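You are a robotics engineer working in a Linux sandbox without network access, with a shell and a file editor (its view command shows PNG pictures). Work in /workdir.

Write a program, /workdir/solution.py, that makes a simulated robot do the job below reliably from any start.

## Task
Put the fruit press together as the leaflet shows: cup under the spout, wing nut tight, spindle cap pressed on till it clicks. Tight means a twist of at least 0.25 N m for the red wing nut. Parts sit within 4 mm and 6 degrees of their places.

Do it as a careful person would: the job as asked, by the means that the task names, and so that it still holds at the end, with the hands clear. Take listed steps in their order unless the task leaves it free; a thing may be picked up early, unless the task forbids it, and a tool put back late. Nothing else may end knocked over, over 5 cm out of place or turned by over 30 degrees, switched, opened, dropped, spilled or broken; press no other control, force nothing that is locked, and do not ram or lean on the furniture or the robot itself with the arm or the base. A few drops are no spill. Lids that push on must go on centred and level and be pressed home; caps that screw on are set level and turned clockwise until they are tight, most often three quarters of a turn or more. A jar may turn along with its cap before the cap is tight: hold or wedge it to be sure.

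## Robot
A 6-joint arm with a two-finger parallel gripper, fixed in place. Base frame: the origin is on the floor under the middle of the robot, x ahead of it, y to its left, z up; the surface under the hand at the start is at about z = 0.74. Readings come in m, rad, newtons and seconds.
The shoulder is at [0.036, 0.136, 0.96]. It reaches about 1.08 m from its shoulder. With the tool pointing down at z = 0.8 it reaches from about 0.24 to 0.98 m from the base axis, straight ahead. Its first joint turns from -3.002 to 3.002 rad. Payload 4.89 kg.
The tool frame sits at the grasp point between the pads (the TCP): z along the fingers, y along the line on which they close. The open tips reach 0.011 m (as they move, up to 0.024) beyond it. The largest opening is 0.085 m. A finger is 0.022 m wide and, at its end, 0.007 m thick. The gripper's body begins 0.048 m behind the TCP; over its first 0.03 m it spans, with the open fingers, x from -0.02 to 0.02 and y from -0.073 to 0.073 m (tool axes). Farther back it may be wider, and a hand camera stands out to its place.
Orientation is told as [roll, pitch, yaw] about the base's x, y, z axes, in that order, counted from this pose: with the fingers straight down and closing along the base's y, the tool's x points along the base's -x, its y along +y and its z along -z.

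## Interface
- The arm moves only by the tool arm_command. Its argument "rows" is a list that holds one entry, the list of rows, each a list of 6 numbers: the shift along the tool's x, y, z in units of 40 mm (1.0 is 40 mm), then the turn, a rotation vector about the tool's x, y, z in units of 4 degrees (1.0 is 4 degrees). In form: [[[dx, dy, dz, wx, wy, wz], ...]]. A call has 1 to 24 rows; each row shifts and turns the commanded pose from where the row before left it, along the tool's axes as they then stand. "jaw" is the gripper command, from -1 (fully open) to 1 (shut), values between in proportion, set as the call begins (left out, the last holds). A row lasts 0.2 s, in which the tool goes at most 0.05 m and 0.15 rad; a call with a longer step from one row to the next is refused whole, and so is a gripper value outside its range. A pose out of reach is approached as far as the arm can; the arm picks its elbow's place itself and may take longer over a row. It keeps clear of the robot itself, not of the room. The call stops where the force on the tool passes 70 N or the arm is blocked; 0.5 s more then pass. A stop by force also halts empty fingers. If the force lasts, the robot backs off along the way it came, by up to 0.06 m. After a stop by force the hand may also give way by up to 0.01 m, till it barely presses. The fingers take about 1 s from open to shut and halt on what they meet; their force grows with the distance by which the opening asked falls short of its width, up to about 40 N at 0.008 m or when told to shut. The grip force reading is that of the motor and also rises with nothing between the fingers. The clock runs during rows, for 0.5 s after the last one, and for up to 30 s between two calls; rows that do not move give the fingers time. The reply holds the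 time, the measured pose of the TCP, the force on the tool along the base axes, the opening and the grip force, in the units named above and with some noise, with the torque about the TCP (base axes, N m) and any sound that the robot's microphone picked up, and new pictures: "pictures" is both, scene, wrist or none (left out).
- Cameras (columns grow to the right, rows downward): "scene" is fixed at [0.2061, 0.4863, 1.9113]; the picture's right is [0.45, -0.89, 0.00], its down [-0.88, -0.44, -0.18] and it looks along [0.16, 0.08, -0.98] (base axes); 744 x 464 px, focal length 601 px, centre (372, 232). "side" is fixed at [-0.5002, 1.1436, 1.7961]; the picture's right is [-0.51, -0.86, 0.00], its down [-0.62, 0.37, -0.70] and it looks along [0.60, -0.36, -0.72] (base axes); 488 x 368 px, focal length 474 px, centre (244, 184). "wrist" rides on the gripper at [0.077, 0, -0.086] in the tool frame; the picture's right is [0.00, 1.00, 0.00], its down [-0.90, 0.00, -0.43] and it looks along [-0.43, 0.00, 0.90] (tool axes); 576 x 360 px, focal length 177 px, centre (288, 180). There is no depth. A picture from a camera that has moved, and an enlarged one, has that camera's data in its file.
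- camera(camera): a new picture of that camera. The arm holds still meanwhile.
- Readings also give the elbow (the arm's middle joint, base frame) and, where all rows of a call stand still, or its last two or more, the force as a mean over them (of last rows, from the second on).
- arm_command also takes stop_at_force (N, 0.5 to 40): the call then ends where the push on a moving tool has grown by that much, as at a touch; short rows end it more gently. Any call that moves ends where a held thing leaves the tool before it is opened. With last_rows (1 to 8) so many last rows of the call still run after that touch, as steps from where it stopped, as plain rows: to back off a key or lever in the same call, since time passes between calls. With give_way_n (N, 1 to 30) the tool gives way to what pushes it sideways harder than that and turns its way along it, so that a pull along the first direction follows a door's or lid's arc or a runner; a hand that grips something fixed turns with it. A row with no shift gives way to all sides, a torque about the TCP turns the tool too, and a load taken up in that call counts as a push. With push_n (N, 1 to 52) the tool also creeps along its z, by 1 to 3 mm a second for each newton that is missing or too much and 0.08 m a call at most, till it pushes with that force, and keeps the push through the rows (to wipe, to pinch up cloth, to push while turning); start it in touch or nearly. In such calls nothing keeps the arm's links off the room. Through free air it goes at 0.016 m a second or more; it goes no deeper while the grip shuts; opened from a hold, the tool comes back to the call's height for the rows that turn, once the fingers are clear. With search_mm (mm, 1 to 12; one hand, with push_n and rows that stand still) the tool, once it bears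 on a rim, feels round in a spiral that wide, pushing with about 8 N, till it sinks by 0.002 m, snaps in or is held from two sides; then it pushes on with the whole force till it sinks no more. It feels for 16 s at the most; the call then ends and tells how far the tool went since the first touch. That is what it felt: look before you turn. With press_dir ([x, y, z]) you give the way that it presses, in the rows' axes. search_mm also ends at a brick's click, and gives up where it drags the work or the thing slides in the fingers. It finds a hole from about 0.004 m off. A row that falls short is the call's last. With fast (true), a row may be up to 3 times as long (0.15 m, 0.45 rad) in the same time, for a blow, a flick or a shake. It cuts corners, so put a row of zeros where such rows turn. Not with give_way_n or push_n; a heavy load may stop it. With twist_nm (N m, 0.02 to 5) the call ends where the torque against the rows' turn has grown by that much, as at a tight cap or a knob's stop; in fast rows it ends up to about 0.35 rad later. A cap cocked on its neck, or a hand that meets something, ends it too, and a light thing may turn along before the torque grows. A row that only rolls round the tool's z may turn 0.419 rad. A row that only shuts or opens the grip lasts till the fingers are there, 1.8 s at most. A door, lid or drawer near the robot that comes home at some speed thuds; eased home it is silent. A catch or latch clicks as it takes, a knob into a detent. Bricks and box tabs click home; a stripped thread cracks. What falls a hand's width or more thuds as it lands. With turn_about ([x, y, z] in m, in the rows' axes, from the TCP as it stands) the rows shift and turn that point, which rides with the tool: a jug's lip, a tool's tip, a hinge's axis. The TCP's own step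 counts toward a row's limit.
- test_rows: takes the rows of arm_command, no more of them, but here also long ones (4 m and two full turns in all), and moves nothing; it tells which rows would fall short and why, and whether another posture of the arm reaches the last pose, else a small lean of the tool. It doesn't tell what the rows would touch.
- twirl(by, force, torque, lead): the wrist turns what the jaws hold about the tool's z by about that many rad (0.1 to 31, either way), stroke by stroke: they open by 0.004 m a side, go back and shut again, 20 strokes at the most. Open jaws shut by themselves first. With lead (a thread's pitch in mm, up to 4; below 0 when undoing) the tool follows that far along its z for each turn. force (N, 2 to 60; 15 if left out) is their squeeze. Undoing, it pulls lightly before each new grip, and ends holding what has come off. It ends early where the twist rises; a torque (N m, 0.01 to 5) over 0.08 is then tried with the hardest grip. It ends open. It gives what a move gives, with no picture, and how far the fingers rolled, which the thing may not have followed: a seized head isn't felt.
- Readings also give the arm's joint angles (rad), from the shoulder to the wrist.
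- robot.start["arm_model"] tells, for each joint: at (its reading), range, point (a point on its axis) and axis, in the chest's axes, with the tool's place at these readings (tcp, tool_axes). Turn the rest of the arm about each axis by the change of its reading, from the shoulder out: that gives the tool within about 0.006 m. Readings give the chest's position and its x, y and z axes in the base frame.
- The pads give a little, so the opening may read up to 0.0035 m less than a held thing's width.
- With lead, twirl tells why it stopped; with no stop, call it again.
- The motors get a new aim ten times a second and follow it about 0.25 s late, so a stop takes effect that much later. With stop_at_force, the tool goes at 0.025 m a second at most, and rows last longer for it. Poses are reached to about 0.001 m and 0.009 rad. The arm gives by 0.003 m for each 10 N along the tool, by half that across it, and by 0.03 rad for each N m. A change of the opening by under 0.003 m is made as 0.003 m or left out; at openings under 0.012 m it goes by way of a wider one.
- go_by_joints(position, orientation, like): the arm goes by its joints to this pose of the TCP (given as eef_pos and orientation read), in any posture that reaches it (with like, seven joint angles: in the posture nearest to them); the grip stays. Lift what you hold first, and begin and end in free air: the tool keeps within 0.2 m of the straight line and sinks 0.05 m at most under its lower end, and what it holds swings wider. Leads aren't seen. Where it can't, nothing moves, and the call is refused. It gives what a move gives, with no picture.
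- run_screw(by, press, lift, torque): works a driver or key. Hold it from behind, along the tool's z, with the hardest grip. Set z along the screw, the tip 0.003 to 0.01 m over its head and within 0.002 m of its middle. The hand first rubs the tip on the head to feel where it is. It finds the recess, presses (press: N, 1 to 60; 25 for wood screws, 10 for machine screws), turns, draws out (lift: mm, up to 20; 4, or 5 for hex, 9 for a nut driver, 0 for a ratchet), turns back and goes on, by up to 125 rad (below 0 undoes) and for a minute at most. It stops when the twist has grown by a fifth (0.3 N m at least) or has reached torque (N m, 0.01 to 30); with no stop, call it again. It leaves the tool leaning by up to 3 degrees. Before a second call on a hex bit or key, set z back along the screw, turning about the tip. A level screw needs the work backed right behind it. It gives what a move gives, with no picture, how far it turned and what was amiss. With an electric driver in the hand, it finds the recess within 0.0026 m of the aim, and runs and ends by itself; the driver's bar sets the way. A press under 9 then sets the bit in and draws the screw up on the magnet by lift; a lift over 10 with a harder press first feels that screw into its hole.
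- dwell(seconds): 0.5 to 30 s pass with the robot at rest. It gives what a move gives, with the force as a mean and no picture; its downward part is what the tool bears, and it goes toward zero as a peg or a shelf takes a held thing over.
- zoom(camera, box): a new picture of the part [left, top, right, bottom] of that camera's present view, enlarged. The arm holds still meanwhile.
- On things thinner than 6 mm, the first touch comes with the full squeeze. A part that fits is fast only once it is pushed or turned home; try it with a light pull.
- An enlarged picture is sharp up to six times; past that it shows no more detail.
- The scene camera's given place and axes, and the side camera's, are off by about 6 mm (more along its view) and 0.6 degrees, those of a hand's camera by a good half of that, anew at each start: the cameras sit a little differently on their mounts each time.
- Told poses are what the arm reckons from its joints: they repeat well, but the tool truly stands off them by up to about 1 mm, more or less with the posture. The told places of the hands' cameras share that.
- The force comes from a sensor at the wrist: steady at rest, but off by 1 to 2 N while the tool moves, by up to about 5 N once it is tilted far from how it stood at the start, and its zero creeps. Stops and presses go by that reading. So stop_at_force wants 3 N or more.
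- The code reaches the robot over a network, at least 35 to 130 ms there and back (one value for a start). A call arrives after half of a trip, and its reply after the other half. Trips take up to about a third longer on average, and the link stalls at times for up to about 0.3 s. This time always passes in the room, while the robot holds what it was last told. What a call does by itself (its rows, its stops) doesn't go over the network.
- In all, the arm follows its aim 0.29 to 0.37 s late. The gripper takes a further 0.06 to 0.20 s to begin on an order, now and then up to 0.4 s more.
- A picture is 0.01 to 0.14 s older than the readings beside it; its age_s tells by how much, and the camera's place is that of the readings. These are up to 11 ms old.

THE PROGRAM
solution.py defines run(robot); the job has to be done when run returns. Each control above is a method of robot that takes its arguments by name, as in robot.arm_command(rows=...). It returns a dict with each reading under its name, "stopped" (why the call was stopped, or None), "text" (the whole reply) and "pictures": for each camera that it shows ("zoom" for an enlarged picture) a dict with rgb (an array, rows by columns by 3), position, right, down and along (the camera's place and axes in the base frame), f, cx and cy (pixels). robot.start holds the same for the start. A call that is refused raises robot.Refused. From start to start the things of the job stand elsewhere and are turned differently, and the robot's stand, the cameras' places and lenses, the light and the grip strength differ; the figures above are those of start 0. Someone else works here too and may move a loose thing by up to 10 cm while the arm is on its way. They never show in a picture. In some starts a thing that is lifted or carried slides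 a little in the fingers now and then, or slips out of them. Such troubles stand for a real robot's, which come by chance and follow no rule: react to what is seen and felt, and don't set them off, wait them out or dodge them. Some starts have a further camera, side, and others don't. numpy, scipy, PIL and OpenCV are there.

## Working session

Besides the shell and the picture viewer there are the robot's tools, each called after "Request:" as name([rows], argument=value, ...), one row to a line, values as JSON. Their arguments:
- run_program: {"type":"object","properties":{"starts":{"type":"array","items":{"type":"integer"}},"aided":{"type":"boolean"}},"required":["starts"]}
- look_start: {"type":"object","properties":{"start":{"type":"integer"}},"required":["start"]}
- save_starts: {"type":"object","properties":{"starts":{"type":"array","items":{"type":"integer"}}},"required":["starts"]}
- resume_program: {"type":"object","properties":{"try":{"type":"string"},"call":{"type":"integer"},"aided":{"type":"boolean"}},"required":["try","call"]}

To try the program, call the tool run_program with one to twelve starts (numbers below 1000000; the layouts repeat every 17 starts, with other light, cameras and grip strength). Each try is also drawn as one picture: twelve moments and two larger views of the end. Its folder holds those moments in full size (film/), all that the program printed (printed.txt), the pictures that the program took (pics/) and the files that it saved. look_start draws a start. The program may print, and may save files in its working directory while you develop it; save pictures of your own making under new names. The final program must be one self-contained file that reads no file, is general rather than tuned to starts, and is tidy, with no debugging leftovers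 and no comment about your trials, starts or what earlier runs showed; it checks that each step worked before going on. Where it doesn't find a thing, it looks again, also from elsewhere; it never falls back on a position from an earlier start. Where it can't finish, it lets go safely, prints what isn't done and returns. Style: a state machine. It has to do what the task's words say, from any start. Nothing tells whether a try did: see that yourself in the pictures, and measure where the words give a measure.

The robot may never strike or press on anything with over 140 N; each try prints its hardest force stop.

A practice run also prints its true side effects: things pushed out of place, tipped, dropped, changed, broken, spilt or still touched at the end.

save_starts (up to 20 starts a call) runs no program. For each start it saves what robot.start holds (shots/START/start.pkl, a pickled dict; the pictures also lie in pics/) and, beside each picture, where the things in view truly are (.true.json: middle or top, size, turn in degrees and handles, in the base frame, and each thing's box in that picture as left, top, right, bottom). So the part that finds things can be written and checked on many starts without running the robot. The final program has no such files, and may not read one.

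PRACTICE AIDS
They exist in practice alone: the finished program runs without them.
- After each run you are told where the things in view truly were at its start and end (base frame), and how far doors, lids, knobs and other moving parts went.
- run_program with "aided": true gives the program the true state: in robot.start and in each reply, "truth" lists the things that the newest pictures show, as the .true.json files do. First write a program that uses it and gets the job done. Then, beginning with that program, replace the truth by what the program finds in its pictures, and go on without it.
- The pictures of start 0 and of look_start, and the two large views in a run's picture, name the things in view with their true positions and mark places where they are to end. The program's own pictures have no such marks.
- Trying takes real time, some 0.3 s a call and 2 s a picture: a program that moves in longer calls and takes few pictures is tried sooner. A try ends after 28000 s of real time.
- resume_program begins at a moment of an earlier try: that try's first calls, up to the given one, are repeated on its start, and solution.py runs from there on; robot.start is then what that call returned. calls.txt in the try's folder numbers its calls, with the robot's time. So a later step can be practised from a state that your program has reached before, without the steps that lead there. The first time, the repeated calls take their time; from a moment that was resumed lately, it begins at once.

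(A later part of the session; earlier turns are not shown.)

```bash
cd /workdir; cat src/70_job.py
```

```text
# ---------------------------------------------------------------- the job

# A step of the leaflet: the part, the part that it is set on, its place on that one, how far from that place it
# is aimed, and how high above it the part waits to be lined up. A step without a base sets a part down on the table.
Step = namedtuple('Step', 'name kind base place aim hover')

STEPS = [Step('cup', CUP, STAND, flat(124, 0, 16), 1.2 * X, 93),
         Step('pan', PAN, STAND, flat(0, 0, 80), 0 * X, 142),
         Step('cage', CAGE, PAN, flat(0, 0, 4), 0 * X, 34),
         *[Step(f'stave {i + 1}', STAVE, CAGE, flat(0, 0, 0, i * np.pi / 5) @ flat(STAVE_CIRCLE, 0, 0, np.pi / 2), 0 * X, 76)
           for i in range(10)],
         *[Step(f'board {i + 1}', BOARD, PAN, flat(0, 0, 4, i * np.pi), 0.6 * X, 136) for i in range(2)],
         *[Step(f'block {i + 1}', BLOCK, PAN, flat(0, y, 40), 0 * X, 100) for i, y in enumerate((20, -20))],
         Step('plate', PLATE, STAND, flat(0, 0, 158), 0 * X, 63),
         Step('wing nut', NUT, STAND, flat(0, 0, 180), 0 * X, 41),
         Step('cap', CAP, STAND, flat(0, 0, SPINDLE_TOP - 11), 0 * X, 21)]

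INVENTORY = {STAND: 1, RACK: 1, LEAFLET: 1, PAN: 1, CAGE: 1, CUP: 1, PLATE: 1, NUT: 1, BOARD: 2, BLOCK: 2, CAP: 1}
OVER_ALL = TABLE + SPINDLE_TOP + 18
EASY_REACH = 815.0
STROKE_END = 2.7
NUDGES = 1.3 * np.array([0 * X, X, -X, Y, -Y])


class GiveUp(Exception):
    """The job can't be finished."""


def reach_of(point):
    return np.linalg.norm((point - SHOULDER)[:2])


class Job:
    """A state machine: each state is a method that returns the next state, or None at the end."""

    def __init__(self, robot):
        self.robot, self.arm, self.world = robot, Arm(robot), World()
        self.cameras = Cameras(robot, self.arm)
        self.fitted, self.tries, self.calibrated = {}, Counter(), False
        self.step = self.part = self.hold = self.goal = self.load = None
        scene = camera_pose(robot.start['pictures']['scene'])
        aim = scene[:3, 3] + scene[:3, 2] * (TABLE - scene[2, 3]) / scene[2, 2]
        self.bearing = np.arctan2(aim[1], aim[0])

    def run(self):
        state = self.survey
        while state:
            try:
                state = state()
            except (Interrupted, self.robot.Refused):
                state = self.recover
            except GiveUp as reason:
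                print(f'Giving up: {reason}.')
                state = self.abandon

    def count(self, what, most):
        self.tries[what] += 1
        if self.tries[what] > most:
            raise GiveUp(f'{what} too often')

    def seat(self, step=None):
        step = step or self.step
        return self.world.first(step.base).place @ step.place if step.base else step.place

    def goals(self, step):
        """The places, all alike, that a step allows its part."""
        turns = step.kind.turns or 12
        return [self.seat(step) @ pose(step.aim, 2 * np.pi * i / turns * Z) for i in range(turns)]

    def target(self, above):
        """The tool pose that puts the held part so high above its goal."""
        return shifted(self.seat() @ self.goal @ inverse(self.load.place), above * Z)

    def height(self):
        """How high the held part is above its goal."""
        return self.arm.measured[2, 3] - self.target(0)[2, 3]

    def over(self, place, height=0.0):
        """The pose from which the hand looks at the part at that place: clear above it, and at least so high."""
        tool = place @ self.hold.tool
        lowest = hand_at(tool, self.hold.pinch.width).corners[:, 2].min()
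        lift = max(self.part.at(place).corners[:, 2].max() + 25, height) - lowest
        return drawn_in(tool @ pose(lift / tool[2, 2] * Z))

    def look(self, things, margin, camera='wrist'):
        view = self.cameras.look(camera, about(things, margin))
        view.screens += [self.load.at(self.arm.tool @ self.load.place)] if self.load else []
        return view

    def park(self, side):
        """Takes the arm out of the fixed cameras' way."""
        spot = SHOULDER + 500 * heading(self.bearing + 0.9 * side)
        self.arm.travel(vantage(spot, TABLE + 330, 0, self.world.things), self.world.things, self.load)

    def sights(self):
        """One set of views of the table after the other, each view with the area that it covers."""
        cameras, things = self.cameras, self.world.things
        centres = [760 * heading(self.bearing + side) + TABLE * Z for side in (-0.42, 0, 0.42)]
        for side, camera in itertools.product((-1, 1), ('scene', 'side')):
            if camera in cameras.whole:
                self.park(side)
                yield [(cameras.look(camera), (centres[1], 650))]
                yield [(cameras.look(camera, [centre + 370 * heading(a) for a in range(6)]), (centre, 340))
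                       for centre in centres]
        for roll, centre in itertools.product((0, 2.5), centres):
            self.arm.travel(vantage(centre, TABLE + 400, roll, things), things)
            yield [(cameras.look('wrist'), (centre, 340))]

    def seek(self, thing):
        """Looks from other places for a thing that wasn't where it was thought to be. Tells if it is found."""
        world = self.world
        for roll in -1.5, 1.5:
            self.arm.travel(vantage(thing.middle, TABLE + 400, roll, world.things), world.things, self.load)
            if world.locate(thing, self.look([thing], 200), 12, 1.5 * MOVED):
                return True
        self.park(-1)
        return world.locate(thing, self.look([thing], 200, 'scene'), 12, 1.5 * MOVED)

    def adopt(self, step, part):
        """Takes up a step with that part, if some hold suits both ends of the part's way."""
        plan = best_hold(part, self.goals(step), step.hover, self.world.without(part))
        if plan:
            self.step, self.part, (self.hold, goal) = step, part, plan
            if step.kind is NUT and step.base:
                goal = goal @ flat(0, 0, 0, posture(goal @ self.hold.tool).roll + STROKE_END)
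            self.goal = inverse(self.seat()) @ goal
        return bool(plan)

    def adopt_detour(self, step, part):
        """Takes up setting a part down at a place from which it can be fitted, if there is one."""
        spots = [SHOULDER + r * heading(self.bearing + a) for r in range(520, 840, 40) for a in np.arange(-0.9, 0.9, 0.06)]
        spots.sort(key=lambda spot: np.linalg.norm((spot - part.middle)[:2]))
        yaws = yaw_of(part.place) + np.array([0, 1, -1, 2, -2, 3, -3, 4])[:8 if part.kind.turns else 1] * np.pi / 4
        for place in itertools.islice(self.world.clearings(part, spots, yaws, 35), 40):
            if (best_hold(part.at(place), self.goals(step), step.hover, self.world.without(part))
                    and self.adopt(Step('detour', part.kind, None, place, 0 * X, 20), part)):
                return True
        return False

    # The states.

    def survey(self):
        """Finds the things that aren't known."""
        def missing():
            return [kind for kind, count in INVENTORY.items() if len(world.all_of(kind)) < count]

        world = self.world
        self.count('searched the table', 4)
        for sights in self.sights():
            for kind in missing():
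                if (kind in (STAND, RACK, LEAFLET)) == (sights[0][1][1] > 500):
                    world.spot(kind, sights, INVENTORY[kind])
            if not missing():
                break
        if not world.all_of(STAND):
            raise GiveUp('the stand is nowhere to be seen')
        return self.choose if self.calibrated else self.calibrate

    def calibrate(self):
        """Looks at the stand from four sides to learn how the wrist camera truly sits on the hand."""
        world, cameras, stand = self.world, self.cameras, self.world.first(STAND)
        surveyed, views = stand.place, []
        self.arm.open_to(FULL_OPENING)
        for roll, height in itertools.cycle(((-2.3, 360), (-0.8, 270), (0.8, 360), (2.3, 270))):
            self.count('looked at the stand', 14)
            self.arm.travel(vantage(stand.middle, TABLE + height, roll, world.things), world.things)
            before, view = stand.place, self.look([stand], 50)
            world.locate(stand, view, 15, MOVED)
            views = views + [view] if gap(before, stand.place)[0] < 20 else [view]
            if len(views) == 4:
                break
        fit([stand], views, world.things, ON_TABLE, (8, 6, 4))
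        cameras.corrections['wrist'] = fit([stand], views, world.things, ON_TABLE, (6, 5, 4, 3, 2, 1.5, 1, 0.8), CAMERA_PLAY)
        if min(likeness(view, stand, world.things) for view in views) < LIKELY:
            cameras.corrections['wrist'] = np.eye(4)
            return self.calibrate
        offset = (stand.place - surveyed)[:3, 3]
        if np.linalg.norm(offset) < 25:
            cameras.corrections['scene'] = pose(offset @ camera_pose(cameras.whole['scene'])[:3, :3])
            for thing in world.without(stand):
                thing.place = shifted(thing.place, offset)
        self.calibrated = True
        return self.choose

    def choose(self):
        """Takes up the leaflet's next step, or first what it takes to make that step possible."""
        world, stand = self.world, self.world.first(STAND)
        pending = [step for step in STEPS if step.name not in self.fitted]
        if not pending:
            return self.finish
        excess = reach_of(stand.place[:3, 3]) - EASY_REACH
        if excess > 0 and not self.fitted:
            inward = np.arctan2(*(SHOULDER - stand.place[:3, 3])[1::-1])
            spots = [stand.middle + max(44, excess) * heading(inward + a) for a in (0, 0.3, -0.3, 0.6, -0.6, 0.9, -0.9)]
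            for place in world.clearings(stand, spots, [yaw_of(stand.place)], 10):
                if self.adopt(Step('stand nearer', STAND, None, place, 0 * X, 25), stand):
                    return self.approach

        step = max((step for step in pending if step.kind is pending[0].kind), key=lambda s: reach_of(self.seat(s)[:3, 3]))
        free = [thing for thing in world.all_of(step.kind) if thing not in self.fitted.values()]
        free.sort(key=lambda thing: (thing is not self.part, reach_of(thing.middle)))
        if not free:
            return self.survey
        if any(self.adopt(step, part) for part in free) or any(self.adopt_detour(step, part) for part in free):
            return self.approach
        raise GiveUp(f'the {step.kind.name} lies where the hand can\'t take it')

    def approach(self):
        """From above all things, makes sure of the part and of what stands round it."""
        world, part = self.world, self.part
        self.count('went for the part', 10)
        self.arm.open_to(self.hold.pinch.opening)
        self.arm.travel(self.over(part.place, OVER_ALL), world.things)
        expected, base = part.place, part.bottom
        view = self.look([base], 110)
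        if not (part.carrier and world.locate(base, view, 8) or world.locate(base, view, 12, MOVED)):
            if not self.seek(base):
                world.refute(base)
            return self.choose if world.all_of(STAND) else self.survey
        world.watch(view, base)
        distance, angle = gap(expected, part.place)
        cramped = awkwardness(part.place @ self.hold.tool, self.hold.pinch.opening, 25, world.without(part)) == np.inf
        return self.choose if distance > 25 or angle > 0.15 or cramped else self.aim

    def aim(self):
        """From close by, measures the part's place."""
        part = self.part
        self.arm.move(self.over(part.place))
        seen = self.world.locate(part, self.look([part], 25), 4, play=SEATED if part.carrier else ON_TABLE)
        return self.grasp if seen else self.approach

    def grasp(self):
        arm, part, pinch = self.arm, self.part, self.hold.pinch
        tool, over = part.place @ self.hold.tool, self.over(part.place)
        way = [between(tool, over, left / gap(over, tool)[0]) for left in (22, 6, 4.5, 3, 1.5, 0)]
        arm.move(way[0], speed=80)
        arm.follow(way[1:], stop_at_force=4)
        if gap(arm.tool, tool)[0] > 3.5 or not arm.pinch(pinch.width, part.kind.squeeze):
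            arm.open_to(pinch.opening)
            arm.move(over, speed=80)
            return self.approach
        self.world.take(part)
        self.load = part.at(inverse(arm.tool) @ part.place)
        arm.rise(25, speed=40)
        return self.align if part.kind is STAND else self.carry

    def carry(self):
        """Takes the part to above its goal, and makes sure of what stands there before it goes lower."""
        arm, world, step = self.arm, self.world, self.step
        self.count('carried the part', 8)
        arm.travel(self.target(max(step.hover, OVER_ALL - self.seat()[2, 3] - 10)), world.things, self.load)
        if not step.base:
            clearing = self.part.at(self.seat())
            world.watch(self.look([clearing], 130), clearing)
        else:
            stand, expected = world.first(STAND), self.seat()
            view = self.look([stand], 110)
            if not (world.locate(stand, view, 4) or world.locate(stand, view, 4, MOVED) or self.seek(stand)):
                raise GiveUp('the stand is nowhere to be seen')
            if gap(expected, self.seat())[0] > 20:
                return self.carry
        if gap(arm.tool, self.target(step.hover))[0] > 4:
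            arm.travel(self.target(step.hover), world.things, self.load)
        return self.align

    def align(self):
        """Sees the part in the hand and its seat in one picture, and lines the two up."""
        arm, world, step = self.arm, self.world, self.step
        self.count('lined the part up', 10)
        view = self.look([self.load.at(arm.tool @ self.load.place), self.part.at(self.seat())], 40)
        mark, held = in_hand(view, view.screens.pop(), arm.tool, arm.opening)
        if mark > LIKELY:
            self.load.place = inverse(arm.tool) @ held.place
        view.screens.append(held)
        if step.base:
            world.locate(world.first(step.base), view, 0, play=SEATED)
        distance, angle = gap(arm.tool, self.target(step.hover))
        arm.move(self.target(step.hover), speed=50, spin=0.3)
        return self.align if step.base and (distance > 4 or angle > 0.05) else self.insert

    def insert(self):
        """Lowers the part till it bears on something; where that isn't its seat, tries a little to each side."""
        arm, step, heights = self.arm, self.step, []
        allowed = {NUT: THREAD_TOP - 180 + 2, CAP: 8}.get(step.kind, 2.5) if step.base else 15
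        for nudge in NUDGES:
            def aside(above):
                return shifted(self.target(above), carry(flat(0, 0, 0, yaw_of(self.seat() @ self.goal)), nudge))

            if heights:
                arm.follow([shifted(arm.tool, 2.5 * Z), aside(heights[-1] + 2.5)], speed=15)
            arm.move(aside(-10), speed=9, stop_at_force=3.5)
            heights.append(self.height())
            print('   short %.1f' % heights[-1])
            if heights[-1] < allowed:
                break
        else:
            if np.ptp(heights) > 2 or heights[-1] > allowed + 10:
                arm.rise(step.hover - heights[-1], speed=40)
                return self.align
        return {NUT: self.screw, CAP: self.press}.get(step.kind, self.release) if step.base else self.release

    def screw(self):
        """Turns the nut clockwise as far as the wrist goes, following it down, and takes a new grip."""
        arm, pinch = self.arm, self.hold.pinch
        self.count('turned the nut', 24)
        if not arm.twist(STROKE_END - posture(arm.tool).roll, 0.8, push_n=5, twist_nm=0.15):
            return self.tighten
        print('   short %.1f' % self.height())
        self.regrip()
        return self.screw

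    def regrip(self):
        arm, pinch = self.arm, self.hold.pinch
        arm.open_to(pinch.opening)
        arm.rise(28, speed=80)
        arm.twist(-np.pi, 2)
        arm.move(shifted(arm.tool, -28 * Z), speed=50)
        arm.pinch(pinch.width, NUT.squeeze)

    def tighten(self):
        arm = self.arm
        print('   short %.1f' % self.height())
        if posture(arm.tool).roll > STROKE_END - 0.8:
            self.regrip()
        for _ in range(12):
            arm.twist(0.05, 0.1)
            print('   tq', arm.torque, posture(arm.tool).roll, self.height())
            if abs(arm.torque[2]) > 0.45:
                break
        return self.release

    def press(self):
        arm = self.arm
        for force in 10, 20, 30, 40:
            arm.send([STILL] * 8, push_n=force)
            print('   short %.1f' % self.height())
        arm.tool = arm.measured
        return self.release

    def release(self):
        arm, world, step, part, pinch = self.arm, self.world, self.step, self.part, self.hold.pinch
        openings = np.linspace(pinch.opening, pinch.width + LET_GO, 4)
        arm.open_to(next((opening for opening in openings if room(arm.tool, opening, world.things) > 3), openings[-1]))
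        part.place = shifted(arm.tool @ self.load.place, -self.height() * Z) if step.kind is NUT else self.seat() @ self.goal
        part.carrier, self.load = step.base and world.first(step.base), None
        world.things.append(part)
        arm.rise(max(self.over(part.place)[2, 3] - arm.tool[2, 3], 0), speed=50)
        return self.check

    def check(self):
        """Sees if the part sits at its place."""
        world, step, part = self.world, self.step, self.part
        if not step.base:
            return self.choose if world.locate(part, self.look([part], 60), 8, 40) else self.retrieve
        expected = shifted(part.place, -self.seat()[:3, :3] @ step.aim)
        seen = world.locate(part, self.look([part], 25), 3, play=SEATED)
        distance, angle = gap(expected, part.place)
        print('   check', fmt(inverse(expected) @ part.place))
        if not seen or distance > 3.5 or angle > 0.09:
            return self.retrieve
        self.fitted[step.name] = part
        self.tries.clear()
        return self.choose

    def retrieve(self):
        """Finds a part that isn't where it was let go: caught above that place, or else anywhere on the table."""
        world, part = self.world, self.part
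        self.count('lost the part', 5)
        self.arm.move(self.over(part.place, OVER_ALL))
        view = self.look([part], 90)
        world.take(part)
        mark, seen = likeliest([refined(view, part.at(shifted(part.place, up * Z)), world.things, ANY_WAY, 6)
                                for up in np.arange(0, self.step.hover, 5)])
        if mark < 0.5:
            return self.survey
        part.place = seen.place
        world.things.append(part)
        return self.choose

    def recover(self):
        """After a knock or the loss of a part, gets clear and takes stock."""
        arm = self.arm
        self.count('was interrupted', 8)
        if self.load and not arm.holding:
            if np.linalg.norm((arm.tool - self.target(0))[:2, 3]) < 8:
                return self.release
            self.cameras.look('wrist')
            self.load = None
        arm.rise(max(TABLE + 300 - arm.tool[2, 3], 0), speed=80)
        self.cameras.look('wrist')
        return self.carry if self.load else self.choose if self.calibrated else self.survey

    def abandon(self):
        return None

    def finish(self):
        self.park(-1)
        return None


def run(robot):
    Job(robot).run()
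```

```bash
cd /workdir; cat src/30_robot_model.py src/50_planning.py src/60_arm.py src/65_world.py
```

```text
# ---------------------------------------------------------------- the robot's build

SHOULDER = np.array([60.0, 0.0, 960.0])
UPPER_ARM, FOREARM, SIDE_OFFSET, WRIST_LINK, TOOL_LENGTH = 425.0, 392.0, 134.0, 100.0, 242.0
REACH = 811.0
ROLL_RANGE = 2.95
FULL_OPENING = 85.3
CAMERA_MOUNT = pose((76.7, 0, -86.0), (0, -np.arcsin(0.4303), 0)) @ flat(0, 0, 0, np.pi / 2)

Posture = namedtuple('Posture', 'swing stretch roll joints')


def posture(tool):
    """The arm for a tool pose: first joint, distance from shoulder to wrist, last joint, and where the joints lie."""
    wrist = tool[:3, 3] - TOOL_LENGTH * tool[:3, 2] - SHOULDER
    swing = np.arctan2(wrist[1], wrist[0]) - np.arcsin(SIDE_OFFSET / max(np.hypot(*wrist[:2]), SIDE_OFFSET))
    side = heading(swing + np.pi / 2)
    back = unit(np.cross(side, tool[:3, 2]))
    knuckle = wrist + WRIST_LINK * back
    end = knuckle - SIDE_OFFSET * side
    stretch = np.linalg.norm(end)
    along = min((UPPER_ARM ** 2 - FOREARM ** 2 + stretch ** 2) / (2 * stretch), UPPER_ARM)
    elbow = (along * end + np.sqrt(UPPER_ARM ** 2 - along ** 2) * np.cross(end, side)) / stretch
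    roll = -np.arctan2(np.cross(tool[:3, 0], back) @ tool[:3, 2], tool[:3, 0] @ back)
    return Posture(swing, stretch, roll, SHOULDER + np.array([wrist + 90 * tool[:3, 2], wrist, knuckle, end, elbow]))


def reachable(tool):
    arm = posture(tool)
    return 300 < arm.stretch < REACH and abs(arm.roll) < ROLL_RANGE and tool[2, 2] < -0.4


def drawn_in(tool):
    """The pose, moved toward the robot as far as it takes to reach it."""
    for _ in range(100):
        arm = posture(tool)
        if arm.stretch < REACH:
            break
        tool = shifted(tool, -4 * heading(arm.swing))
    return tool


def fingertip(opening):
    """How far the fingers' ends lie beyond the TCP."""
    return np.sqrt(57.5 ** 2 - (37 - (FULL_OPENING - opening) / 2) ** 2) - 33


@functools.lru_cache(maxsize=None)
def hand_shape(opening):
    half, tip = opening / 2, fingertip(opening)

    def link(first, last, radius, depths):
        return [(side * depth, y + radius * np.cos(a), z + radius * np.sin(a)) for side in (-1, 1)
                for (y, z), depth in zip((first, last), depths) for a in (np.arange(8) + 0.5) * np.pi / 4]

    pad = [(side * x, y, z) for side in (-1, 1) for y in (half, half + 6.6)
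           for x, z in ((11, tip - 37.5), (11, tip - 2.5), (8.5, tip))]
    joint, pin = (half + 8.3, tip - 44.5), (half + 26, tip - 50.5)
    finger = [pad, box((-7.3, 7.3), (half + 6.6, half + 13.8), (tip - 38, tip - 6)), link(joint, pin, 6, (7.5, 7.5)),
              link(joint, (13.2, -77.5), 6, (13.5, 20)), link(pin, (61, tip - 94 - opening / 15), 6, (13, 13))]
    body = [np.vstack([box((-12, 12), (-22, 22), (-49,)), box((-24, 24), (-42, 42), (-83, -100))]),
            lathe([(38, -95), (38, -150)], 12), box((-54, -32), (-17, 17), (-121, -82))]
    stalk = [box((30, 95), (-13, 13), (-125, -88))]
    return Shape(black=around(finger, 2) + body, camera=stalk)
# ---------------------------------------------------------------- planning

# How the hand holds a part: the tool's pose in the part's frame, the pinch, and how far the tool leans.
Hold = namedtuple('Hold', 'tool pinch pitch')
LET_GO = 3.5


def hand_at(tool, opening):
    return Thing(hand_shape(round(opening)), tool)


def room(tool, opening, things, load=None, within=25):
    """The least room that the hand, the arm and a held thing (placed in the tool's frame) have among the things."""
    joints = posture(tool).joints
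    arm = np.vstack([np.linspace(a, b, 6) for a, b in zip(joints, joints[1:])])
    moving = [hand_at(tool, opening)] + ([load.at(tool @ load.place)] if load else [])
    least = min([arm[:, 2].min() - 65 - TABLE] + [part.corners[:, 2].min() - TABLE for part in moving])
    for thing in things:
        least = min([least, thing.distance(arm, within + 65) - 65] + [part.apart(thing, within) for part in moving])
    return least


def holds(kind, pitches):
    for pinch, pitch, flip in itertools.product(kind.pinches, pitches, (1, -1)):
        down = carry(pose(turn=pitch * pinch.across), pinch.down)
        corner = max(10 * np.cos(pitch) + 8.5 * abs(np.sin(pitch)), 7.5 * np.cos(pitch) + 11 * abs(np.sin(pitch)))
        pad_middle = pinch.tip - corner * pinch.down
        yield Hold(frame(pad_middle - (fingertip(pinch.width) - 10) * down, flip * pinch.across, down), pinch, pitch)


def awkwardness(tool, opening, lift, things):
    """What it costs to put the hand there and to lift it so high; infinite if it can't be done."""
    if not (reachable(tool) and reachable(shifted(tool, lift * Z))):
        return np.inf
    free, arm = room(tool, opening, things, within=15), posture(tool)
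    return 6 / (free + 1) + max(0, arm.stretch - 760) / 40 + 0.2 * abs(arm.roll) if free > 0.3 else np.inf


def best_hold(thing, goals, hover, things):
    """The least awkward hold that serves both where the thing lies and at one of the goals, with that goal."""
    options = []
    for pitches in np.radians([0]), np.radians([-15, 15]), np.radians([-30, 30]), np.radians([-45, 45]):
        costs = {}
        for hold in holds(thing.kind, pitches):
            cost = 6 * abs(hold.pitch) + awkwardness(thing.place @ hold.tool, hold.pinch.opening, 25, things)
            for goal in goals if cost < np.inf else ():
                key = tuple(np.round(goal @ hold.tool, 2).ravel())
                if key not in costs:
                    costs[key] = awkwardness(goal @ hold.tool, hold.pinch.width + LET_GO, hover, things)
                options.append((cost + costs[key], hold, goal))
        cost, hold, goal = min(options, key=lambda option: option[0], default=(np.inf, None, None))
        if cost < 6 * (max(pitches) + 0.5):
            break
    return (hold, goal) if cost < np.inf else None


def swing(start, end):
    """Poses along an arc round the shoulder that turn the wrist the way round in which its range allows."""
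    first, last = posture(start), posture(end)
    sweep = wrap(last.swing - first.swing)
    twist = first.roll - last.roll
    unswung = turned(turned(end, -twist * Z, end[:3, 3]), -sweep * Z, SHOULDER)
    count = int(max(gap(start, end)[0] / 40, (abs(sweep + twist) + gap(start, unswung)[1]) / 0.14)) + 1
    way = [(between(start, unswung, i / count), i / count) for i in range(count + 1)]
    return [drawn_in(turned(turned(T, share * twist * Z, T[:3, 3]), share * sweep * Z, SHOULDER)) for T, share in way]


def route(start, end, opening, things, load=None):
    """The lowest level way from above one pose to above another that passes clear of the things."""
    lowest = max(start[2, 3], end[2, 3])
    for height in np.arange(lowest, TABLE + 460, 25):
        way = swing(*(shifted(T, (height - T[2, 3]) * Z) for T in (start, end)))
        margins = np.minimum(18, 6 + np.array([min(gap(T, way[0])[0], gap(T, way[-1])[0]) for T in way]) / 4)
        if all(room(T, opening, things, load, 20) > margin for T, margin in zip(way, margins)):
            return way
    return swing(*(shifted(T, (max(lowest, TABLE + 460) - T[2, 3]) * Z) for T in (start, end)))


def vantage(point, height, roll, things, lean=0.0):
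    """A clear tool pose over a point, at least so high, with the wrist at about that roll."""
    outward = heading(np.arctan2(point[1], point[0]))
    level = frame((*point[:2], height), np.cross(Z, outward), -Z)
    level = turned(level, (posture(level).roll - roll) * Z, level[:3, 3])
    tool = turned(level, lean * np.cross(outward, Z), level[:3, 3])
    while room(drawn_in(tool), FULL_OPENING, things) < 20 and tool[2, 3] < TABLE + 460:
        tool = shifted(tool, 20 * Z)
    return drawn_in(tool)
# ---------------------------------------------------------------- the robot

STILL = [0.0] * 6
ROW_SECONDS = 0.2


class Interrupted(Exception):
    """A move didn't get to its end, or a held part was lost."""


class Arm:
    """Moves the tool by poses. `tool` is where it was last sent, set right by each picture of the wrist camera."""

    def __init__(self, robot):
        self.robot, self.pinched_to = robot, None
        self.note(robot.start)
        self.tool = self.measured

    def note(self, reply):
        self.reply = reply
        axes = Rotation.from_euler('xyz', reply['orientation']) * Rotation.from_rotvec(np.pi * Y)
        self.measured = pose(1000 * np.array(reply['eef_pos']), axes.as_rotvec())
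        self.opening = 1000 * reply['grip_width']
        self.force, self.torque = np.array(reply['force']), np.array(reply['wrist_torque'])

    @property
    def holding(self):
        return self.pinched_to is not None and self.opening > self.pinched_to + 1.8

    def send(self, rows, **options):
        held = self.holding
        self.note(self.robot.arm_command(rows=[rows], **options))
        if held and not self.holding:
            self.tool = self.measured
            raise Interrupted('the part has left the fingers')

    def follow(self, way, speed=220, spin=1.6, **options):
        """Goes through the poses at a speed in mm/s and rad/s. A move that feels its way tells if it got there."""
        steps = [self.tool]
        for target in way:
            start = steps[-1]
            distance, angle = gap(start, target)
            rolls = distance < 0.1 and start[:3, 2] @ target[:3, 2] > 0.999999
            turn = ROW_SECONDS * min(spin, 2.0 if rolls or options.get('fast') else 0.72)
            count = int(np.ceil(max(distance / (speed * ROW_SECONDS), angle / turn) - 1e-4))
            steps += [between(start, target, (i + 1) / count) for i in range(count)]
        for first in range(0, len(steps) - 1, 23):
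            part = steps[first:first + 24]
            moves = [inverse(a) @ b for a, b in zip(part, part[1:])]
            self.send([[*map(float, T[:3, 3] / 40), *map(float, turn_of(T) / np.radians(4))] for T in moves] + [STILL],
                      **options)
            distance, angle = gap(self.measured, part[-1])
            if self.reply['stopped'] or distance > 8 or angle > 0.06:
                self.tool = self.measured
                if options.keys() & {'stop_at_force', 'twist_nm'}:
                    return False
                raise Interrupted(self.reply['stopped'] or 'the arm fell short')
            self.tool = part[-1]
        return True

    def move(self, target, **options):
        return self.follow([target], **options)

    def rise(self, height, **options):
        """Straight up, and in toward the robot where the arm is too short for that."""
        count = int(height / 40) + 1
        self.follow([drawn_in(shifted(self.tool, height * (i + 1) / count * Z)) for i in range(count)], **options)

    def travel(self, target, things, load=None):
        """Up, across and down to the target, or as near to it as the arm reaches."""
        way = route(self.tool, target, self.opening, things, load)
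        ups = np.arange(0, way[0][2, 3] - self.tool[2, 3], 40)
        downs = np.arange(0, way[0][2, 3] - target[2, 3], 40)[::-1]
        self.follow([drawn_in(shifted(self.tool, up * Z)) for up in ups[1:]] + way
                    + [drawn_in(shifted(target, up * Z)) for up in downs])

    def twist(self, angle, spin, **options):
        """Rolls the tool clockwise, and tells if it got that far."""
        count = min(int(abs(angle) / (spin * ROW_SECONDS)) + 1, 24)
        self.send([[0, 0, 0, 0, 0, float(angle / count / np.radians(4))]] * count, **options)
        self.tool = shifted(self.tool, (self.measured - self.tool)[2, 3] * Z) @ flat(0, 0, 0, yaw_of(inverse(self.tool) @ self.measured))
        return not self.reply['stopped']

    def open_to(self, opening):
        self.pinched_to = None
        self.send([STILL], jaw=float(np.interp(opening, (0, 7.6, 20.8, 42.8, FULL_OPENING), (1, 0.8, 0.5, 0, -1))))

    def pinch(self, width, squeeze):
        """Shuts the fingers on a thing, and tells if it is as wide as it should be."""
        self.open_to(width - squeeze)
        self.pinched_to = max(width - squeeze, 0)
        return self.holding and abs(self.opening - width) < 4


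class Cameras:
    def __init__(self, robot, arm):
        self.robot, self.arm = robot, arm
        self.whole = robot.start['pictures']
        self.corrections = {name: np.eye(4) for name in self.whole}
        self.greys = {name: grey_of(picture) for name, picture in self.whole.items()}

    def look(self, name, points=None):
        """A new view from that camera, enlarged to frame the points if there are any."""
        if points is None:
            picture = self.robot.camera(camera=name)['pictures'][name]
        else:
            whole = View(self.whole[name], self.corrections[name], 0)
            if name == 'wrist':
                whole.place = self.arm.tool @ CAMERA_MOUNT @ self.corrections[name]
            pixels = whole.project(points).clip(0, whole.size)
            size = whole.size * np.clip((np.ptp(pixels, axis=0) / whole.size).max(), 0.3, 1)
            corner = np.clip((pixels.min(0) + pixels.max(0) - size) / 2, 0, whole.size - size)
            picture = self.robot.zoom(camera=name, box=[int(v) for v in (*corner, *(corner + size))])['pictures']['zoom']
        if name == 'wrist':
            self.arm.tool = camera_pose(picture) @ inverse(CAMERA_MOUNT)
        return View(picture, self.corrections[name], self.greys[name], [hand_at(self.arm.tool, self.arm.opening)])


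def about(things, margin):
    """Points that frame the things with a margin."""
    corners = np.vstack([thing.corners[::max(1, len(thing.corners) // 100)] for thing in things])
    return np.vstack([corners + margin * heading(a) for a in np.arange(4) * np.pi / 2])
# ---------------------------------------------------------------- what is known of the table

MOVED = 125.0


class World:
    """The things that have been found, with their places."""

    def __init__(self):
        self.things, self.footprints, self.mirages = [], [], []

    def all_of(self, kind):
        return [thing for thing in self.things if thing.kind is kind]

    def first(self, kind):
        return self.all_of(kind)[0]

    def without(self, *things):
        return [thing for thing in self.things if thing not in things]

    def riders(self, base):
        return [rider for thing in self.things if thing.carrier is base for rider in [thing] + self.riders(thing)]

    def put(self, base, place):
        """Notes a new place for a thing and for all that rides on it."""
        move = place @ inverse(base.place)
        for thing in [base] + self.riders(base):
            thing.place = move @ thing.place

    def take(self, thing):
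        self.things = self.without(thing, *self.riders(thing))

    def refute(self, thing):
        """Strikes out a thing that isn't where it was thought to be."""
        self.take(thing)
        self.mirages.append(thing)

    def spot(self, kind, sights, count):
        """Adds the likeliest things of a kind that the views, each with its area, show, till there are so many."""
        def coincide(a, b):
            return np.linalg.norm(a.middle - b.middle) < 15

        model = Thing(kind.shape, flat(0, 0, TABLE), kind)
        slots = RACK_SLOTS if kind is RACK else []
        model = joined(model, [Thing(STAVE.shape, model.place @ slot) for slot in slots])
        found = [sighting for view, area in sights for sighting in detect(view, model, self.things, area)]
        found.sort(key=lambda seen: sum(m.kind is kind and coincide(m, seen.thing) for m in self.mirages) - seen.mark)
        for mark, thing in found:
            free = all(thing.apart(other, 1) > -3 and not coincide(thing, other) for other in self.things)
            if free and mark > LIKELY and len(self.all_of(kind)) < count:
                thing = Thing(kind.shape, thing.place, kind)
                self.things += [thing] + [Thing(STAVE.shape, thing.place @ slot, STAVE, thing) for slot in slots]
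                self.footprints += list(thing.corners[:, :2])

    def locate(self, thing, view, span, radius=0, play=ON_TABLE):
        """Sets right the place of a thing and its riders, sought within a span and, with a radius, farther off.

        Tells whether the view shows it. Of its riders, only the staves in its own slots count as part of it."""
        riders = self.riders(thing)
        loose = [rider for rider in riders if rider.kind is not STAVE or rider.carrier is not thing]
        own, others = joined(thing, riders, loose), self.without(thing, *riders)
        found = [refined(view, own, others, play, span)]
        if radius:
            far = detect(view, joined(thing, riders), others, (own.middle, radius), 4)
            found += [refined(view, own.at(seen.place), others, play, 3) for _, seen in far] if loose else far
        mark, best = likeliest(found)
        if mark > LIKELY:
            self.put(thing, best.place)
        return mark > LIKELY

    def watch(self, view, centre):
        """Checks the things round another one that the view shows, and finds those again that have been moved."""
        for thing in self.without(centre):
            near = thing.carrier is None and thing.kind is not LEAFLET and thing.apart(centre, 130) < 130
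            if near and view.shows(view.project(thing.corners)).mean() > 0.7 and not self.locate(thing, view, 12):
                self.locate(thing, view, 12, MOVED)

    def clearings(self, thing, spots, yaws, margin):
        """Upright places for a thing, with its middle over one of the spots, on the table and clear of all else."""
        table = cv2.convexHull(np.float32(self.footprints))
        for spot, yaw in itertools.product(spots, yaws):
            there = thing.at(flat(*spot[:2], TABLE, yaw) @ pose(-thing.shape.middle * (1, 1, 0)))
            if (all(cv2.pointPolygonTest(table, corner[:2], True) > -5 for corner in there.corners[::5])
                    and all(there.apart(other, margin + 1) > margin for other in self.without(thing))):
                yield there.place
```

```bash
cd /workdir; cat src/40_vision.py
```

```text
# ---------------------------------------------------------------- seeing

# Bounds on log(red / green), log(blue / green) and log(brightness), each counted from the room's grey.
COLOURS = {
    'red': ((0.6, -0.5, -2.5), (2.5, 0.25, 1)),
    'blue': ((-2, 0.15, -3.5), (-0.1, 2, 1)),
    'oak': ((0.17, -0.6, -1.8), (0.42, -0.26, 0.3)),
    'walnut': ((0.18, -0.33, -1.8), (0.55, -0.09, 0.1)),
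    'pine': ((0.05, -0.4, -1), (0.21, -0.15, 0.7)),
    'white': ((-0.08, -0.16, 0.05), (0.1, 0.05, 2)),
    'ink': ((0.02, -0.6, -2), (2.5, -0.07, 0.15)),
    'iron': ((-0.12, -0.1, -1.6), (0.1, 0.14, -0.27)),
    'black': ((-0.25, -0.3, -9), (0.25, 0.3, -1.1)),
}

# How far a thing may stand from where it is thought to be, along and about its pivot's axes, and which three of
# these six ways are searched.
Play = namedtuple('Play', 'spread ways')
ON_TABLE = Play(np.array([15, 15, 0.01, 1e-4, 1e-4, 0.2]), [0, 1, 5])
SEATED = Play(np.array([1.5, 1.5, 0.01, 0.01, 0.01, 0.05]), [0, 1, 5])
ANY_WAY = Play(np.array([6, 6, 6, 0.08, 0.08, 0.15]), [0, 1, 2])
CAMERA_PLAY = np.array([4, 4, 4, 0.007, 0.007, 0.007])

Sighting = namedtuple('Sighting', 'mark thing')
LIKELY = 0.3


def grey_of(picture):
    return np.median(np.log(picture['rgb'].reshape(-1, 3) + 6.0), axis=0)


def camera_pose(picture):
    axes = Rotation.from_matrix(np.c_[picture['right'], picture['down'], picture['along']])
    return pose(1000 * np.asarray(picture['position']), axes.as_rotvec())


def sample(image, pixels):
    """The image's values at sub-pixel places of any array shape; 0 outside it."""
    rows = pixels.reshape(len(pixels), -1, 2).astype(np.float32)
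    return cv2.remap(image, rows, None, cv2.INTER_LINEAR).reshape(pixels.shape[:-1] + image.shape[2:])


class View:
    """A picture, its camera, and the things such as the hand that stand in its way."""

    def __init__(self, picture, correction, grey, screens=()):
        self.place = camera_pose(picture) @ correction
        self.focal, self.centre = picture['f'], np.array([picture['cx'], picture['cy']]) - 0.5
        self.rgb, self.grey, self.screens = picture['rgb'].astype(np.float32), grey, list(screens)
        self.size = np.array(self.rgb.shape[1::-1])
        self.edges, self.colour = map(functools.lru_cache(maxsize=None), (self.edges, self.colour))
        logs = cv2.GaussianBlur(np.log(self.rgb + 20), (0, 0), 0.9)
        self.slopes = cv2.Sobel(logs, -1, 1, 0, scale=0.1125), cv2.Sobel(logs, -1, 0, 1, scale=0.1125)

    @property
    def eye(self):
        return self.place[:3, 3]

    def project(self, points):
        local = carry(inverse(self.place), points)
        return local[..., :2] / np.maximum(local[..., 2:], 1.0) * self.focal + self.centre

    def rays(self, pixels):
        rays = np.c_[(pixels - self.centre) / self.focal, np.ones(len(pixels))] @ self.place[:3, :3].T
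        return rays / np.linalg.norm(rays, axis=1)[:, None]

    def shows(self, pixels):
        return ((pixels > 3) & (pixels < self.size - 4)).all(-1)

    def scale(self, thing):
        """Pixels to the mm at a thing."""
        return self.focal / np.linalg.norm(thing.middle - self.eye)

    def edges(self, blur):
        """Per pixel, the edges' direction there as cosine and sine of the doubled angle, times their clearness."""
        along_x, along_y = self.slopes
        doubled = np.dstack([(along_y ** 2 - along_x ** 2).sum(2), -2 * (along_x * along_y).sum(2)])
        return cv2.GaussianBlur(doubled / (np.linalg.norm(doubled, axis=2, keepdims=True) + 0.05 ** 2), (0, 0), blur)

    def colour(self, name, shade=0.0):
        """A mask of the pixels that have that colour, allowing for so much of shade or shine."""
        low, high = np.array(COLOURS[name]) + [(0, 0, -shade), (0, 0, shade / 2)]
        logs = np.log(cv2.GaussianBlur(self.rgb, (0, 0), 1) + 6) - self.grey
        tones = logs @ np.array([[1, -1, 0], [0, -1, 1], [1 / 3, 1 / 3, 1 / 3]]).T
        return cv2.inRange(tones, low, high).astype(np.float32) / 255

    def cover(self, things):
        """A mask of the pixels that these things and the screens fill."""
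        mask = np.zeros(self.rgb.shape[:2], np.uint8)
        for thing in list(things) + self.screens:
            for corners in (carry(thing.place, solid) for solid in thing.shape.solids):
                if ((corners - self.eye) @ self.place[:3, 2]).min() > 10:
                    cv2.fillConvexPoly(mask, cv2.convexHull(np.round(self.project(corners)).astype(np.int32)), 1)
        return mask

    def unhidden(self, points, others):
        """Which of the points lie in the picture with nothing in front of them."""
        free = self.shows(self.project(points))
        away = np.linalg.norm(points - self.eye, axis=1)
        rays = (points - self.eye) / away[:, None]
        for other in self.screens + list(others):
            to = other.middle - self.eye
            near = free & ((rays @ to) ** 2 > to @ to - other.shape.radius ** 2)
            if near.any():
                free[near] = other.cast(self.eye, rays[near])[0] > away[near] - 1.5
        return free


class Outline:
    """Points on those edges of a thing that a view shows, in the thing's own frame."""

    def __init__(self, view, thing, others=(), most=500, spacing=3):
        self.view, self.thing = view, thing
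        shape, eye = thing.shape, carry(inverse(thing.place), view.eye)
        first, last = shape.corners[shape.edge_ends.T]
        facing = np.einsum('ekc,ec->ek', shape.edge_normals, eye - first) > 0
        sharp = shape.edge_normals.prod(1).sum(1) < 0.93
        edges = np.flatnonzero((facing[:, 0] != facing[:, 1]) | (sharp & facing.any(1)))
        first, span = first[edges], (last - first)[edges]
        lengths = np.linalg.norm(np.cross(span, first - eye), axis=1) / ((first - eye) ** 2).sum(1) * view.focal
        ends = np.cumsum(lengths)
        marks = np.arange(1, ends[-1], max(spacing, ends[-1] / most / 4))
        k = np.searchsorted(ends, marks)
        points, span = first[k] + span[k] * (1 - (ends[k] - marks) / lengths[k])[:, None], span[k]

        # An edge is real, and not a seam between two solids, where depth or slope differs on its two sides.
        side = np.cross(points - eye, span)
        side *= 0.04 / np.linalg.norm(side, axis=1)[:, None]
        rays = np.vstack([points + side, points - side]) - eye
        away = np.linalg.norm(rays, axis=1)
        depth, normal, _ = shape.cast(eye, rays / away[:, None])
        behind, normal = (depth - away).reshape(2, -1), normal.reshape(2, -1, 3)
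        real = (abs(behind.min(0)) < 0.6) & ((behind.max(0) > 2) | (normal.prod(0).sum(1) < 0.87))
        points, span = points[real], span[real]
        seen = view.unhidden(carry(thing.place, points), [other for other in others if other is not thing])
        self.points, self.tangents = points[seen], span[seen] / np.linalg.norm(span[seen], axis=1)[:, None]
        self.seen = seen.sum() / max(len(seen), 1)

    def pixels(self):
        """Where the points lie in the picture, and the edges' normals there."""
        pixels = self.view.project(carry(self.thing.place, self.points))
        along = self.view.project(carry(self.thing.place, self.points + 0.01 * self.tangents)) - pixels
        return pixels, along[:, ::-1] * (-1, 1) / (np.linalg.norm(along, axis=1)[:, None] + 1e-12)

    def match(self, reach):
        """For each point: the picture's normal, how many pixels along it the real edge lies, and its weight."""
        pixels, normals = self.pixels()
        steps = np.arange(-2 * reach, 2 * reach + 0.1, 0.5)
        line = pixels[:, None] + steps[:, None] * normals[:, None]
        beside = 1.5 * normals[:, None, ::-1] * (-1, 1)
        slopes = [sum(sample(slope, line + k * beside) for k in (-1, 0, 1)) / 3 for slope in self.view.slopes]
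        profile = np.linalg.norm(slopes[0] * normals[:, :1, None] + slopes[1] * normals[:, 1:, None], axis=-1)
        aligned = (profile ** 2 / (np.square(slopes).sum((0, 3)) + 1e-9))[:, 1:-1] ** 4
        left, here, right = profile[:, :-2], profile[:, 1:-1], profile[:, 2:]
        peak = (here >= left) * (here > right) * aligned
        merit = peak * here / (here + 0.08) * np.exp(-0.5 * (steps[1:-1] / reach) ** 2)
        best = np.arange(len(merit)), merit.argmax(1)
        left, here, right = left[best], here[best], right[best]
        offsets = steps[1:-1][best[1]] + 0.25 * ((left - right) / np.minimum(left - 2 * here + right, -1e-9)).clip(-1, 1)
        return normals, offsets, peak[best] * here ** 2 / (here ** 2 + 0.03 ** 2)

    def support(self):
        """The share of the outline under which the picture has an edge."""
        if len(self.points) < 8:
            return 0.0
        leeway = max(1.0, 0.5 * self.view.scale(self.thing))
        _, offsets, weights = self.match(leeway)
        return np.mean(np.exp(-(offsets / leeway) ** 4) * np.sqrt(weights))


def fit(things, views, others, play, reaches=(1.5, 1, 0.7, 0.5), camera_play=None):
    """Moves the things till their outlines lie on the views' edges, which are sought within each reach in turn.

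    With camera_play the views' common camera moves too, and its move is returned."""
    def states():
        return [thing.place @ thing.pivot for thing in things] + [camera]

    camera = np.eye(4)
    priors = states()
    spreads = np.concatenate([play.spread] * len(things) + [np.full(6, 1e-9) if camera_play is None else camera_play])
    for turn, reach in enumerate(reaches):
        if turn % 3 == 0:
            outlines = [(i, Outline(view, thing, others)) for i, thing in enumerate(things) for view in views]
        moved = [inverse(prior) @ now for prior, now in zip(priors, states())]
        normal = np.diag(spreads ** -2.0)
        pull = -np.concatenate([np.r_[T[:3, 3], turn_of(T)] for T in moved]) / spreads ** 2
        for i, outline in outlines:
            if len(outline.points) < 8:
                continue
            view, thing = outline.view, outline.thing
            pixels = np.clip(reach * view.scale(thing), 1.2, 30)
            across, offsets, weights = outline.match(pixels)
            weights *= (1 + (offsets / (0.7 * pixels)) ** 2) ** -2 / pixels ** 2
            relative = inverse(view.place) @ thing.place
            local = carry(relative, outline.points)
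            rate = np.c_[across, -(across * local[:, :2]).sum(1) / local[:, 2]] * view.focal / local[:, 2:]
            own = rate @ (relative @ thing.pivot)[:3, :3]
            levers = carry(inverse(thing.pivot), outline.points)
            slope = np.c_[own, np.cross(levers, own), -rate, -np.cross(local, rate)]
            index = np.r_[6 * i:6 * i + 6, -6:0]
            normal[np.ix_(index, index)] += slope.T @ (slope * weights[:, None])
            pull[index] += slope.T @ (weights * offsets)
        *steps, camera_step = [pose(s[:3], s[3:]) for s in np.linalg.solve(normal, pull).reshape(-1, 6)]
        for thing, step in zip(things, steps):
            thing.place = thing.place @ thing.pivot @ step @ inverse(thing.pivot)
        camera = camera @ camera_step
        for view in views:
            view.place = view.place @ camera_step
    return camera


def settle(thing, view, others, play, span):
    """Searches within a span, from coarse to fine, for the place at which the outline meets the most edges."""
    outline, spacing, scale = Outline(view, thing, others, most=200), span / 3, view.scale(thing)
    points = carry(inverse(thing.pivot), outline.points)
    grid = np.zeros((343, 6))
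    grid[:, play.ways] = list(itertools.product(range(-3, 4), repeat=3))
    grid[:, 3:] /= max(40, np.linalg.norm(points, axis=1).max(initial=0))
    while len(points) >= 8 and spacing > max(0.4, 0.4 / scale):
        steps = spacing * grid
        moved = points @ Rotation.from_rotvec(-steps[:, 3:]).as_matrix() + steps[:, None, :3]
        edges = sample(view.edges(np.ceil(spacing * scale) / 2), view.project(carry(thing.place @ thing.pivot, moved)))
        merit = -((edges @ (1, -1j)) * (outline.pixels()[1] @ (1, 1j)) ** 2).real.mean(1)
        best = steps[np.argmax(merit - 1e-4 * np.linalg.norm(grid, axis=1))]
        thing.place = thing.place @ thing.pivot @ pose(best[:3], best[3:]) @ inverse(thing.pivot)
        spacing /= 3


def surface(view, thing, others=(), most=60):
    """Points on the thing's visible surface, and the names of their colours."""
    corners = view.project(thing.corners).clip(0, view.size)
    pixels = np.stack(np.meshgrid(*np.linspace(corners.min(0), corners.max(0), most).T), -1).reshape(-1, 2)
    rays = view.rays(pixels)
    depth, _, solid = thing.cast(view.eye, rays)
    hit = (solid >= 0) & np.isin(thing.shape.colours[solid], list(COLOURS))
    points, names = view.eye + rays[hit] * depth[hit, None], thing.shape.colours[solid[hit]]
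    seen = view.unhidden(points, [other for other in others if other is not thing])
    return points[seen], names[seen]


def colour_share(view, thing, others=()):
    """The share of the thing's visible surface that has the right colour."""
    points, names = surface(view, thing, others, 30)
    right = [sample(view.colour(name, 0.5), view.project(points[names == name])).sum() for name in set(names)]
    return sum(right) / max(len(points), 1)


def marks_from_above(thing, step):
    """What the thing shows from straight above: per channel, points about its middle and their values."""
    size = int(2 * thing.shape.radius / step) + 4
    above = dict(position=(thing.middle + 1e4 * Z) / 1000, right=X, down=-Y, along=-Z, f=1e4 / step,
                 cx=size / 2 + 4, cy=size / 2 + 4, rgb=np.zeros((size + 8, size + 8, 3)))
    view = View(above, np.eye(4), 0)
    points, names = surface(view, thing)
    marks = {name: (points[names == name], np.ones((names == name).sum()) / (names == name).sum() / len(set(names))) for name in set(names)}
    outline = Outline(view, thing, spacing=0.7)
    along = outline.tangents @ thing.place[:3, :3].T @ (1, 1j, 0)
    marks['edge'] = carry(thing.place, outline.points), along ** 2 / len(along)
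    return {name: (points - thing.middle * (1, 1, 0), values) for name, (points, values) in marks.items()}


def guesses(view, thing, known, area, step, count):
    """The places in an area (centre, radius) where the view's colours and edges best resemble the thing's."""
    half = int(thing.shape.radius / step) + 2
    cells = int(area[1] / step) + half
    offsets = np.arange(-cells, cells + 1) * step
    ground = np.stack(np.meshgrid(area[0][0] + offsets, area[0][1] + offsets, [0]), -1)[:, :, 0]
    unexplained = 1 - view.cover(known)
    blur = step * view.focal / np.linalg.norm(view.eye - (*area[0][:2], TABLE)) / 2

    def plan(name, height):
        pixels = view.project(ground + height * Z)
        if name != 'edge':
            image = sample(view.colour(name) * unexplained, pixels)
            return image - 0.8 * cv2.GaussianBlur(image, (0, 0), half / 3)
        edges = sample(view.edges(blur) * unexplained[..., None], pixels) @ (1, 1j)
        x_axis = np.gradient(pixels, axis=1) @ (1, 1j)
        return max(1, blur) * edges * np.exp(-2j * np.angle(x_axis))

    turns = thing.kind.turns if tilt_of(thing.place) < 0.3 else 1
    yaws = wrap(np.arange(0, 40, turns or 40) * np.pi / 20) / (turns or 1)
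    if thing.kind is LEAFLET:
        yaws = np.arctan2(area[0][1], area[0][0]) + np.linspace(-0.9, 0.9, 29)
    merit = np.zeros((len(yaws),) + ground.shape[:2], np.float32)
    for name, (points, values) in marks_from_above(thing, step).items():
        levels = np.round(points[:, 2] / (4 * step))
        for level in set(levels):
            image, layer = plan(name, points[levels == level, 2].mean()), levels == level
            for i, yaw in enumerate(yaws):
                column, row, _ = np.round(carry(flat(0, 0, 0, yaw), points[layer]) / step + half).astype(int).T
                kernel = np.zeros((2 * half + 1,) * 2, complex)
                np.add.at(kernel, (row, column), values[layer] * np.exp(2j * yaw * (name == 'edge')))
                merit[i] += cv2.filter2D(np.float32(image.real), -1, kernel.real)
                if name == 'edge':
                    merit[i] -= cv2.filter2D(np.float32(image.imag), -1, kernel.imag)

    merit *= np.hypot(*np.meshgrid(offsets, offsets)) < area[1]
    found = []
    while len(found) < count and merit.max() > 0.15:
        i, row, column = np.unravel_index(merit.argmax(), merit.shape)
        found.append(flat(*ground[row, column, :2], 0, yaws[i]) @ shifted(thing.place, -thing.middle * (1, 1, 0)))
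        apart = abs(np.arange(len(yaws)) - i)
        merit[np.ix_(np.minimum(apart, len(yaws) - apart) <= len(yaws) // 8,
                     abs(offsets - offsets[row]) < half * step / 2, abs(offsets - offsets[column]) < half * step / 2)] = 0
    return found


def likeness(view, thing, others):
    """From 0 to 1, how well the view bears out that the thing is at its place."""
    outline = Outline(view, thing, others)
    return outline.support() * np.sqrt(colour_share(view, thing, others)) * min(1, 2 * outline.seen)


def refined(view, thing, others, play, span):
    """A copy of the thing, fitted to the view within a span of its place, with its likeness."""
    trial = copy.copy(thing)
    settle(trial, view, others, play, span)
    fit([trial], [view], others, play)
    if not thing.kind.turns:
        trial.place = trial.place @ flat(0, 0, 0, -yaw_of(inverse(thing.place) @ trial.place))
    return Sighting(likeness(view, trial, others), trial)


def in_hand(view, part, tool, opening):
    """The likeliest sighting of a held part, which may have slid along the pads or turned on them."""
    def sighting(slide, spread, span):
        held = Thing(shape, pads @ slide @ inverse(pads) @ part.place, part.kind)
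        held.pivot = inverse(part.place) @ pads
        play = Play(np.array([spread, 0.2, spread, sway, spread / 50, sway]), [0, 2, 4])
        mark, seen = refined(view, held, (), play, span)
        distance, angle = gap(pads, seen.place @ held.pivot)
        return Sighting(mark - 0.005 * distance - 0.3 * angle, part.at(seen.place))

    pads, across = tool @ pose((fingertip(opening) - 8) * Z), part.place[:3, :3].T @ tool[:3, 1]
    shape, sway = part.shape.with_edges_along(across), np.ptp(part.shape.corners @ across) / 4000
    firm = sighting(np.eye(4), 0.7, 0)
    if firm.mark > 0.65:
        return firm
    slides = [pose((x, 0, z), turn * Y) for x in (-4, 0, 4) for z in (-3, 3, 9) for turn in (-0.12, -0.04, 0.04, 0.12)]
    slid = likeliest([sighting(slide, 3, 3.5) for slide in slides] + [sighting(np.eye(4), 3, span) for span in (4, 18)])
    return slid if slid.mark > firm.mark + 0.05 else firm


def detect(view, thing, known, area, count=5):
    """Sightings of a resting thing wherever in the area the view may show it."""
    step = max(2.0, thing.shape.radius / 25)
    return [refined(view, thing.at(place), known, ON_TABLE, max(1.5 * step, 0.08 * thing.shape.radius))
            for place in guesses(view, thing, known, area, step, count)]


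def likeliest(sightings):
    return max(sightings, key=lambda sighting: sighting.mark)
```

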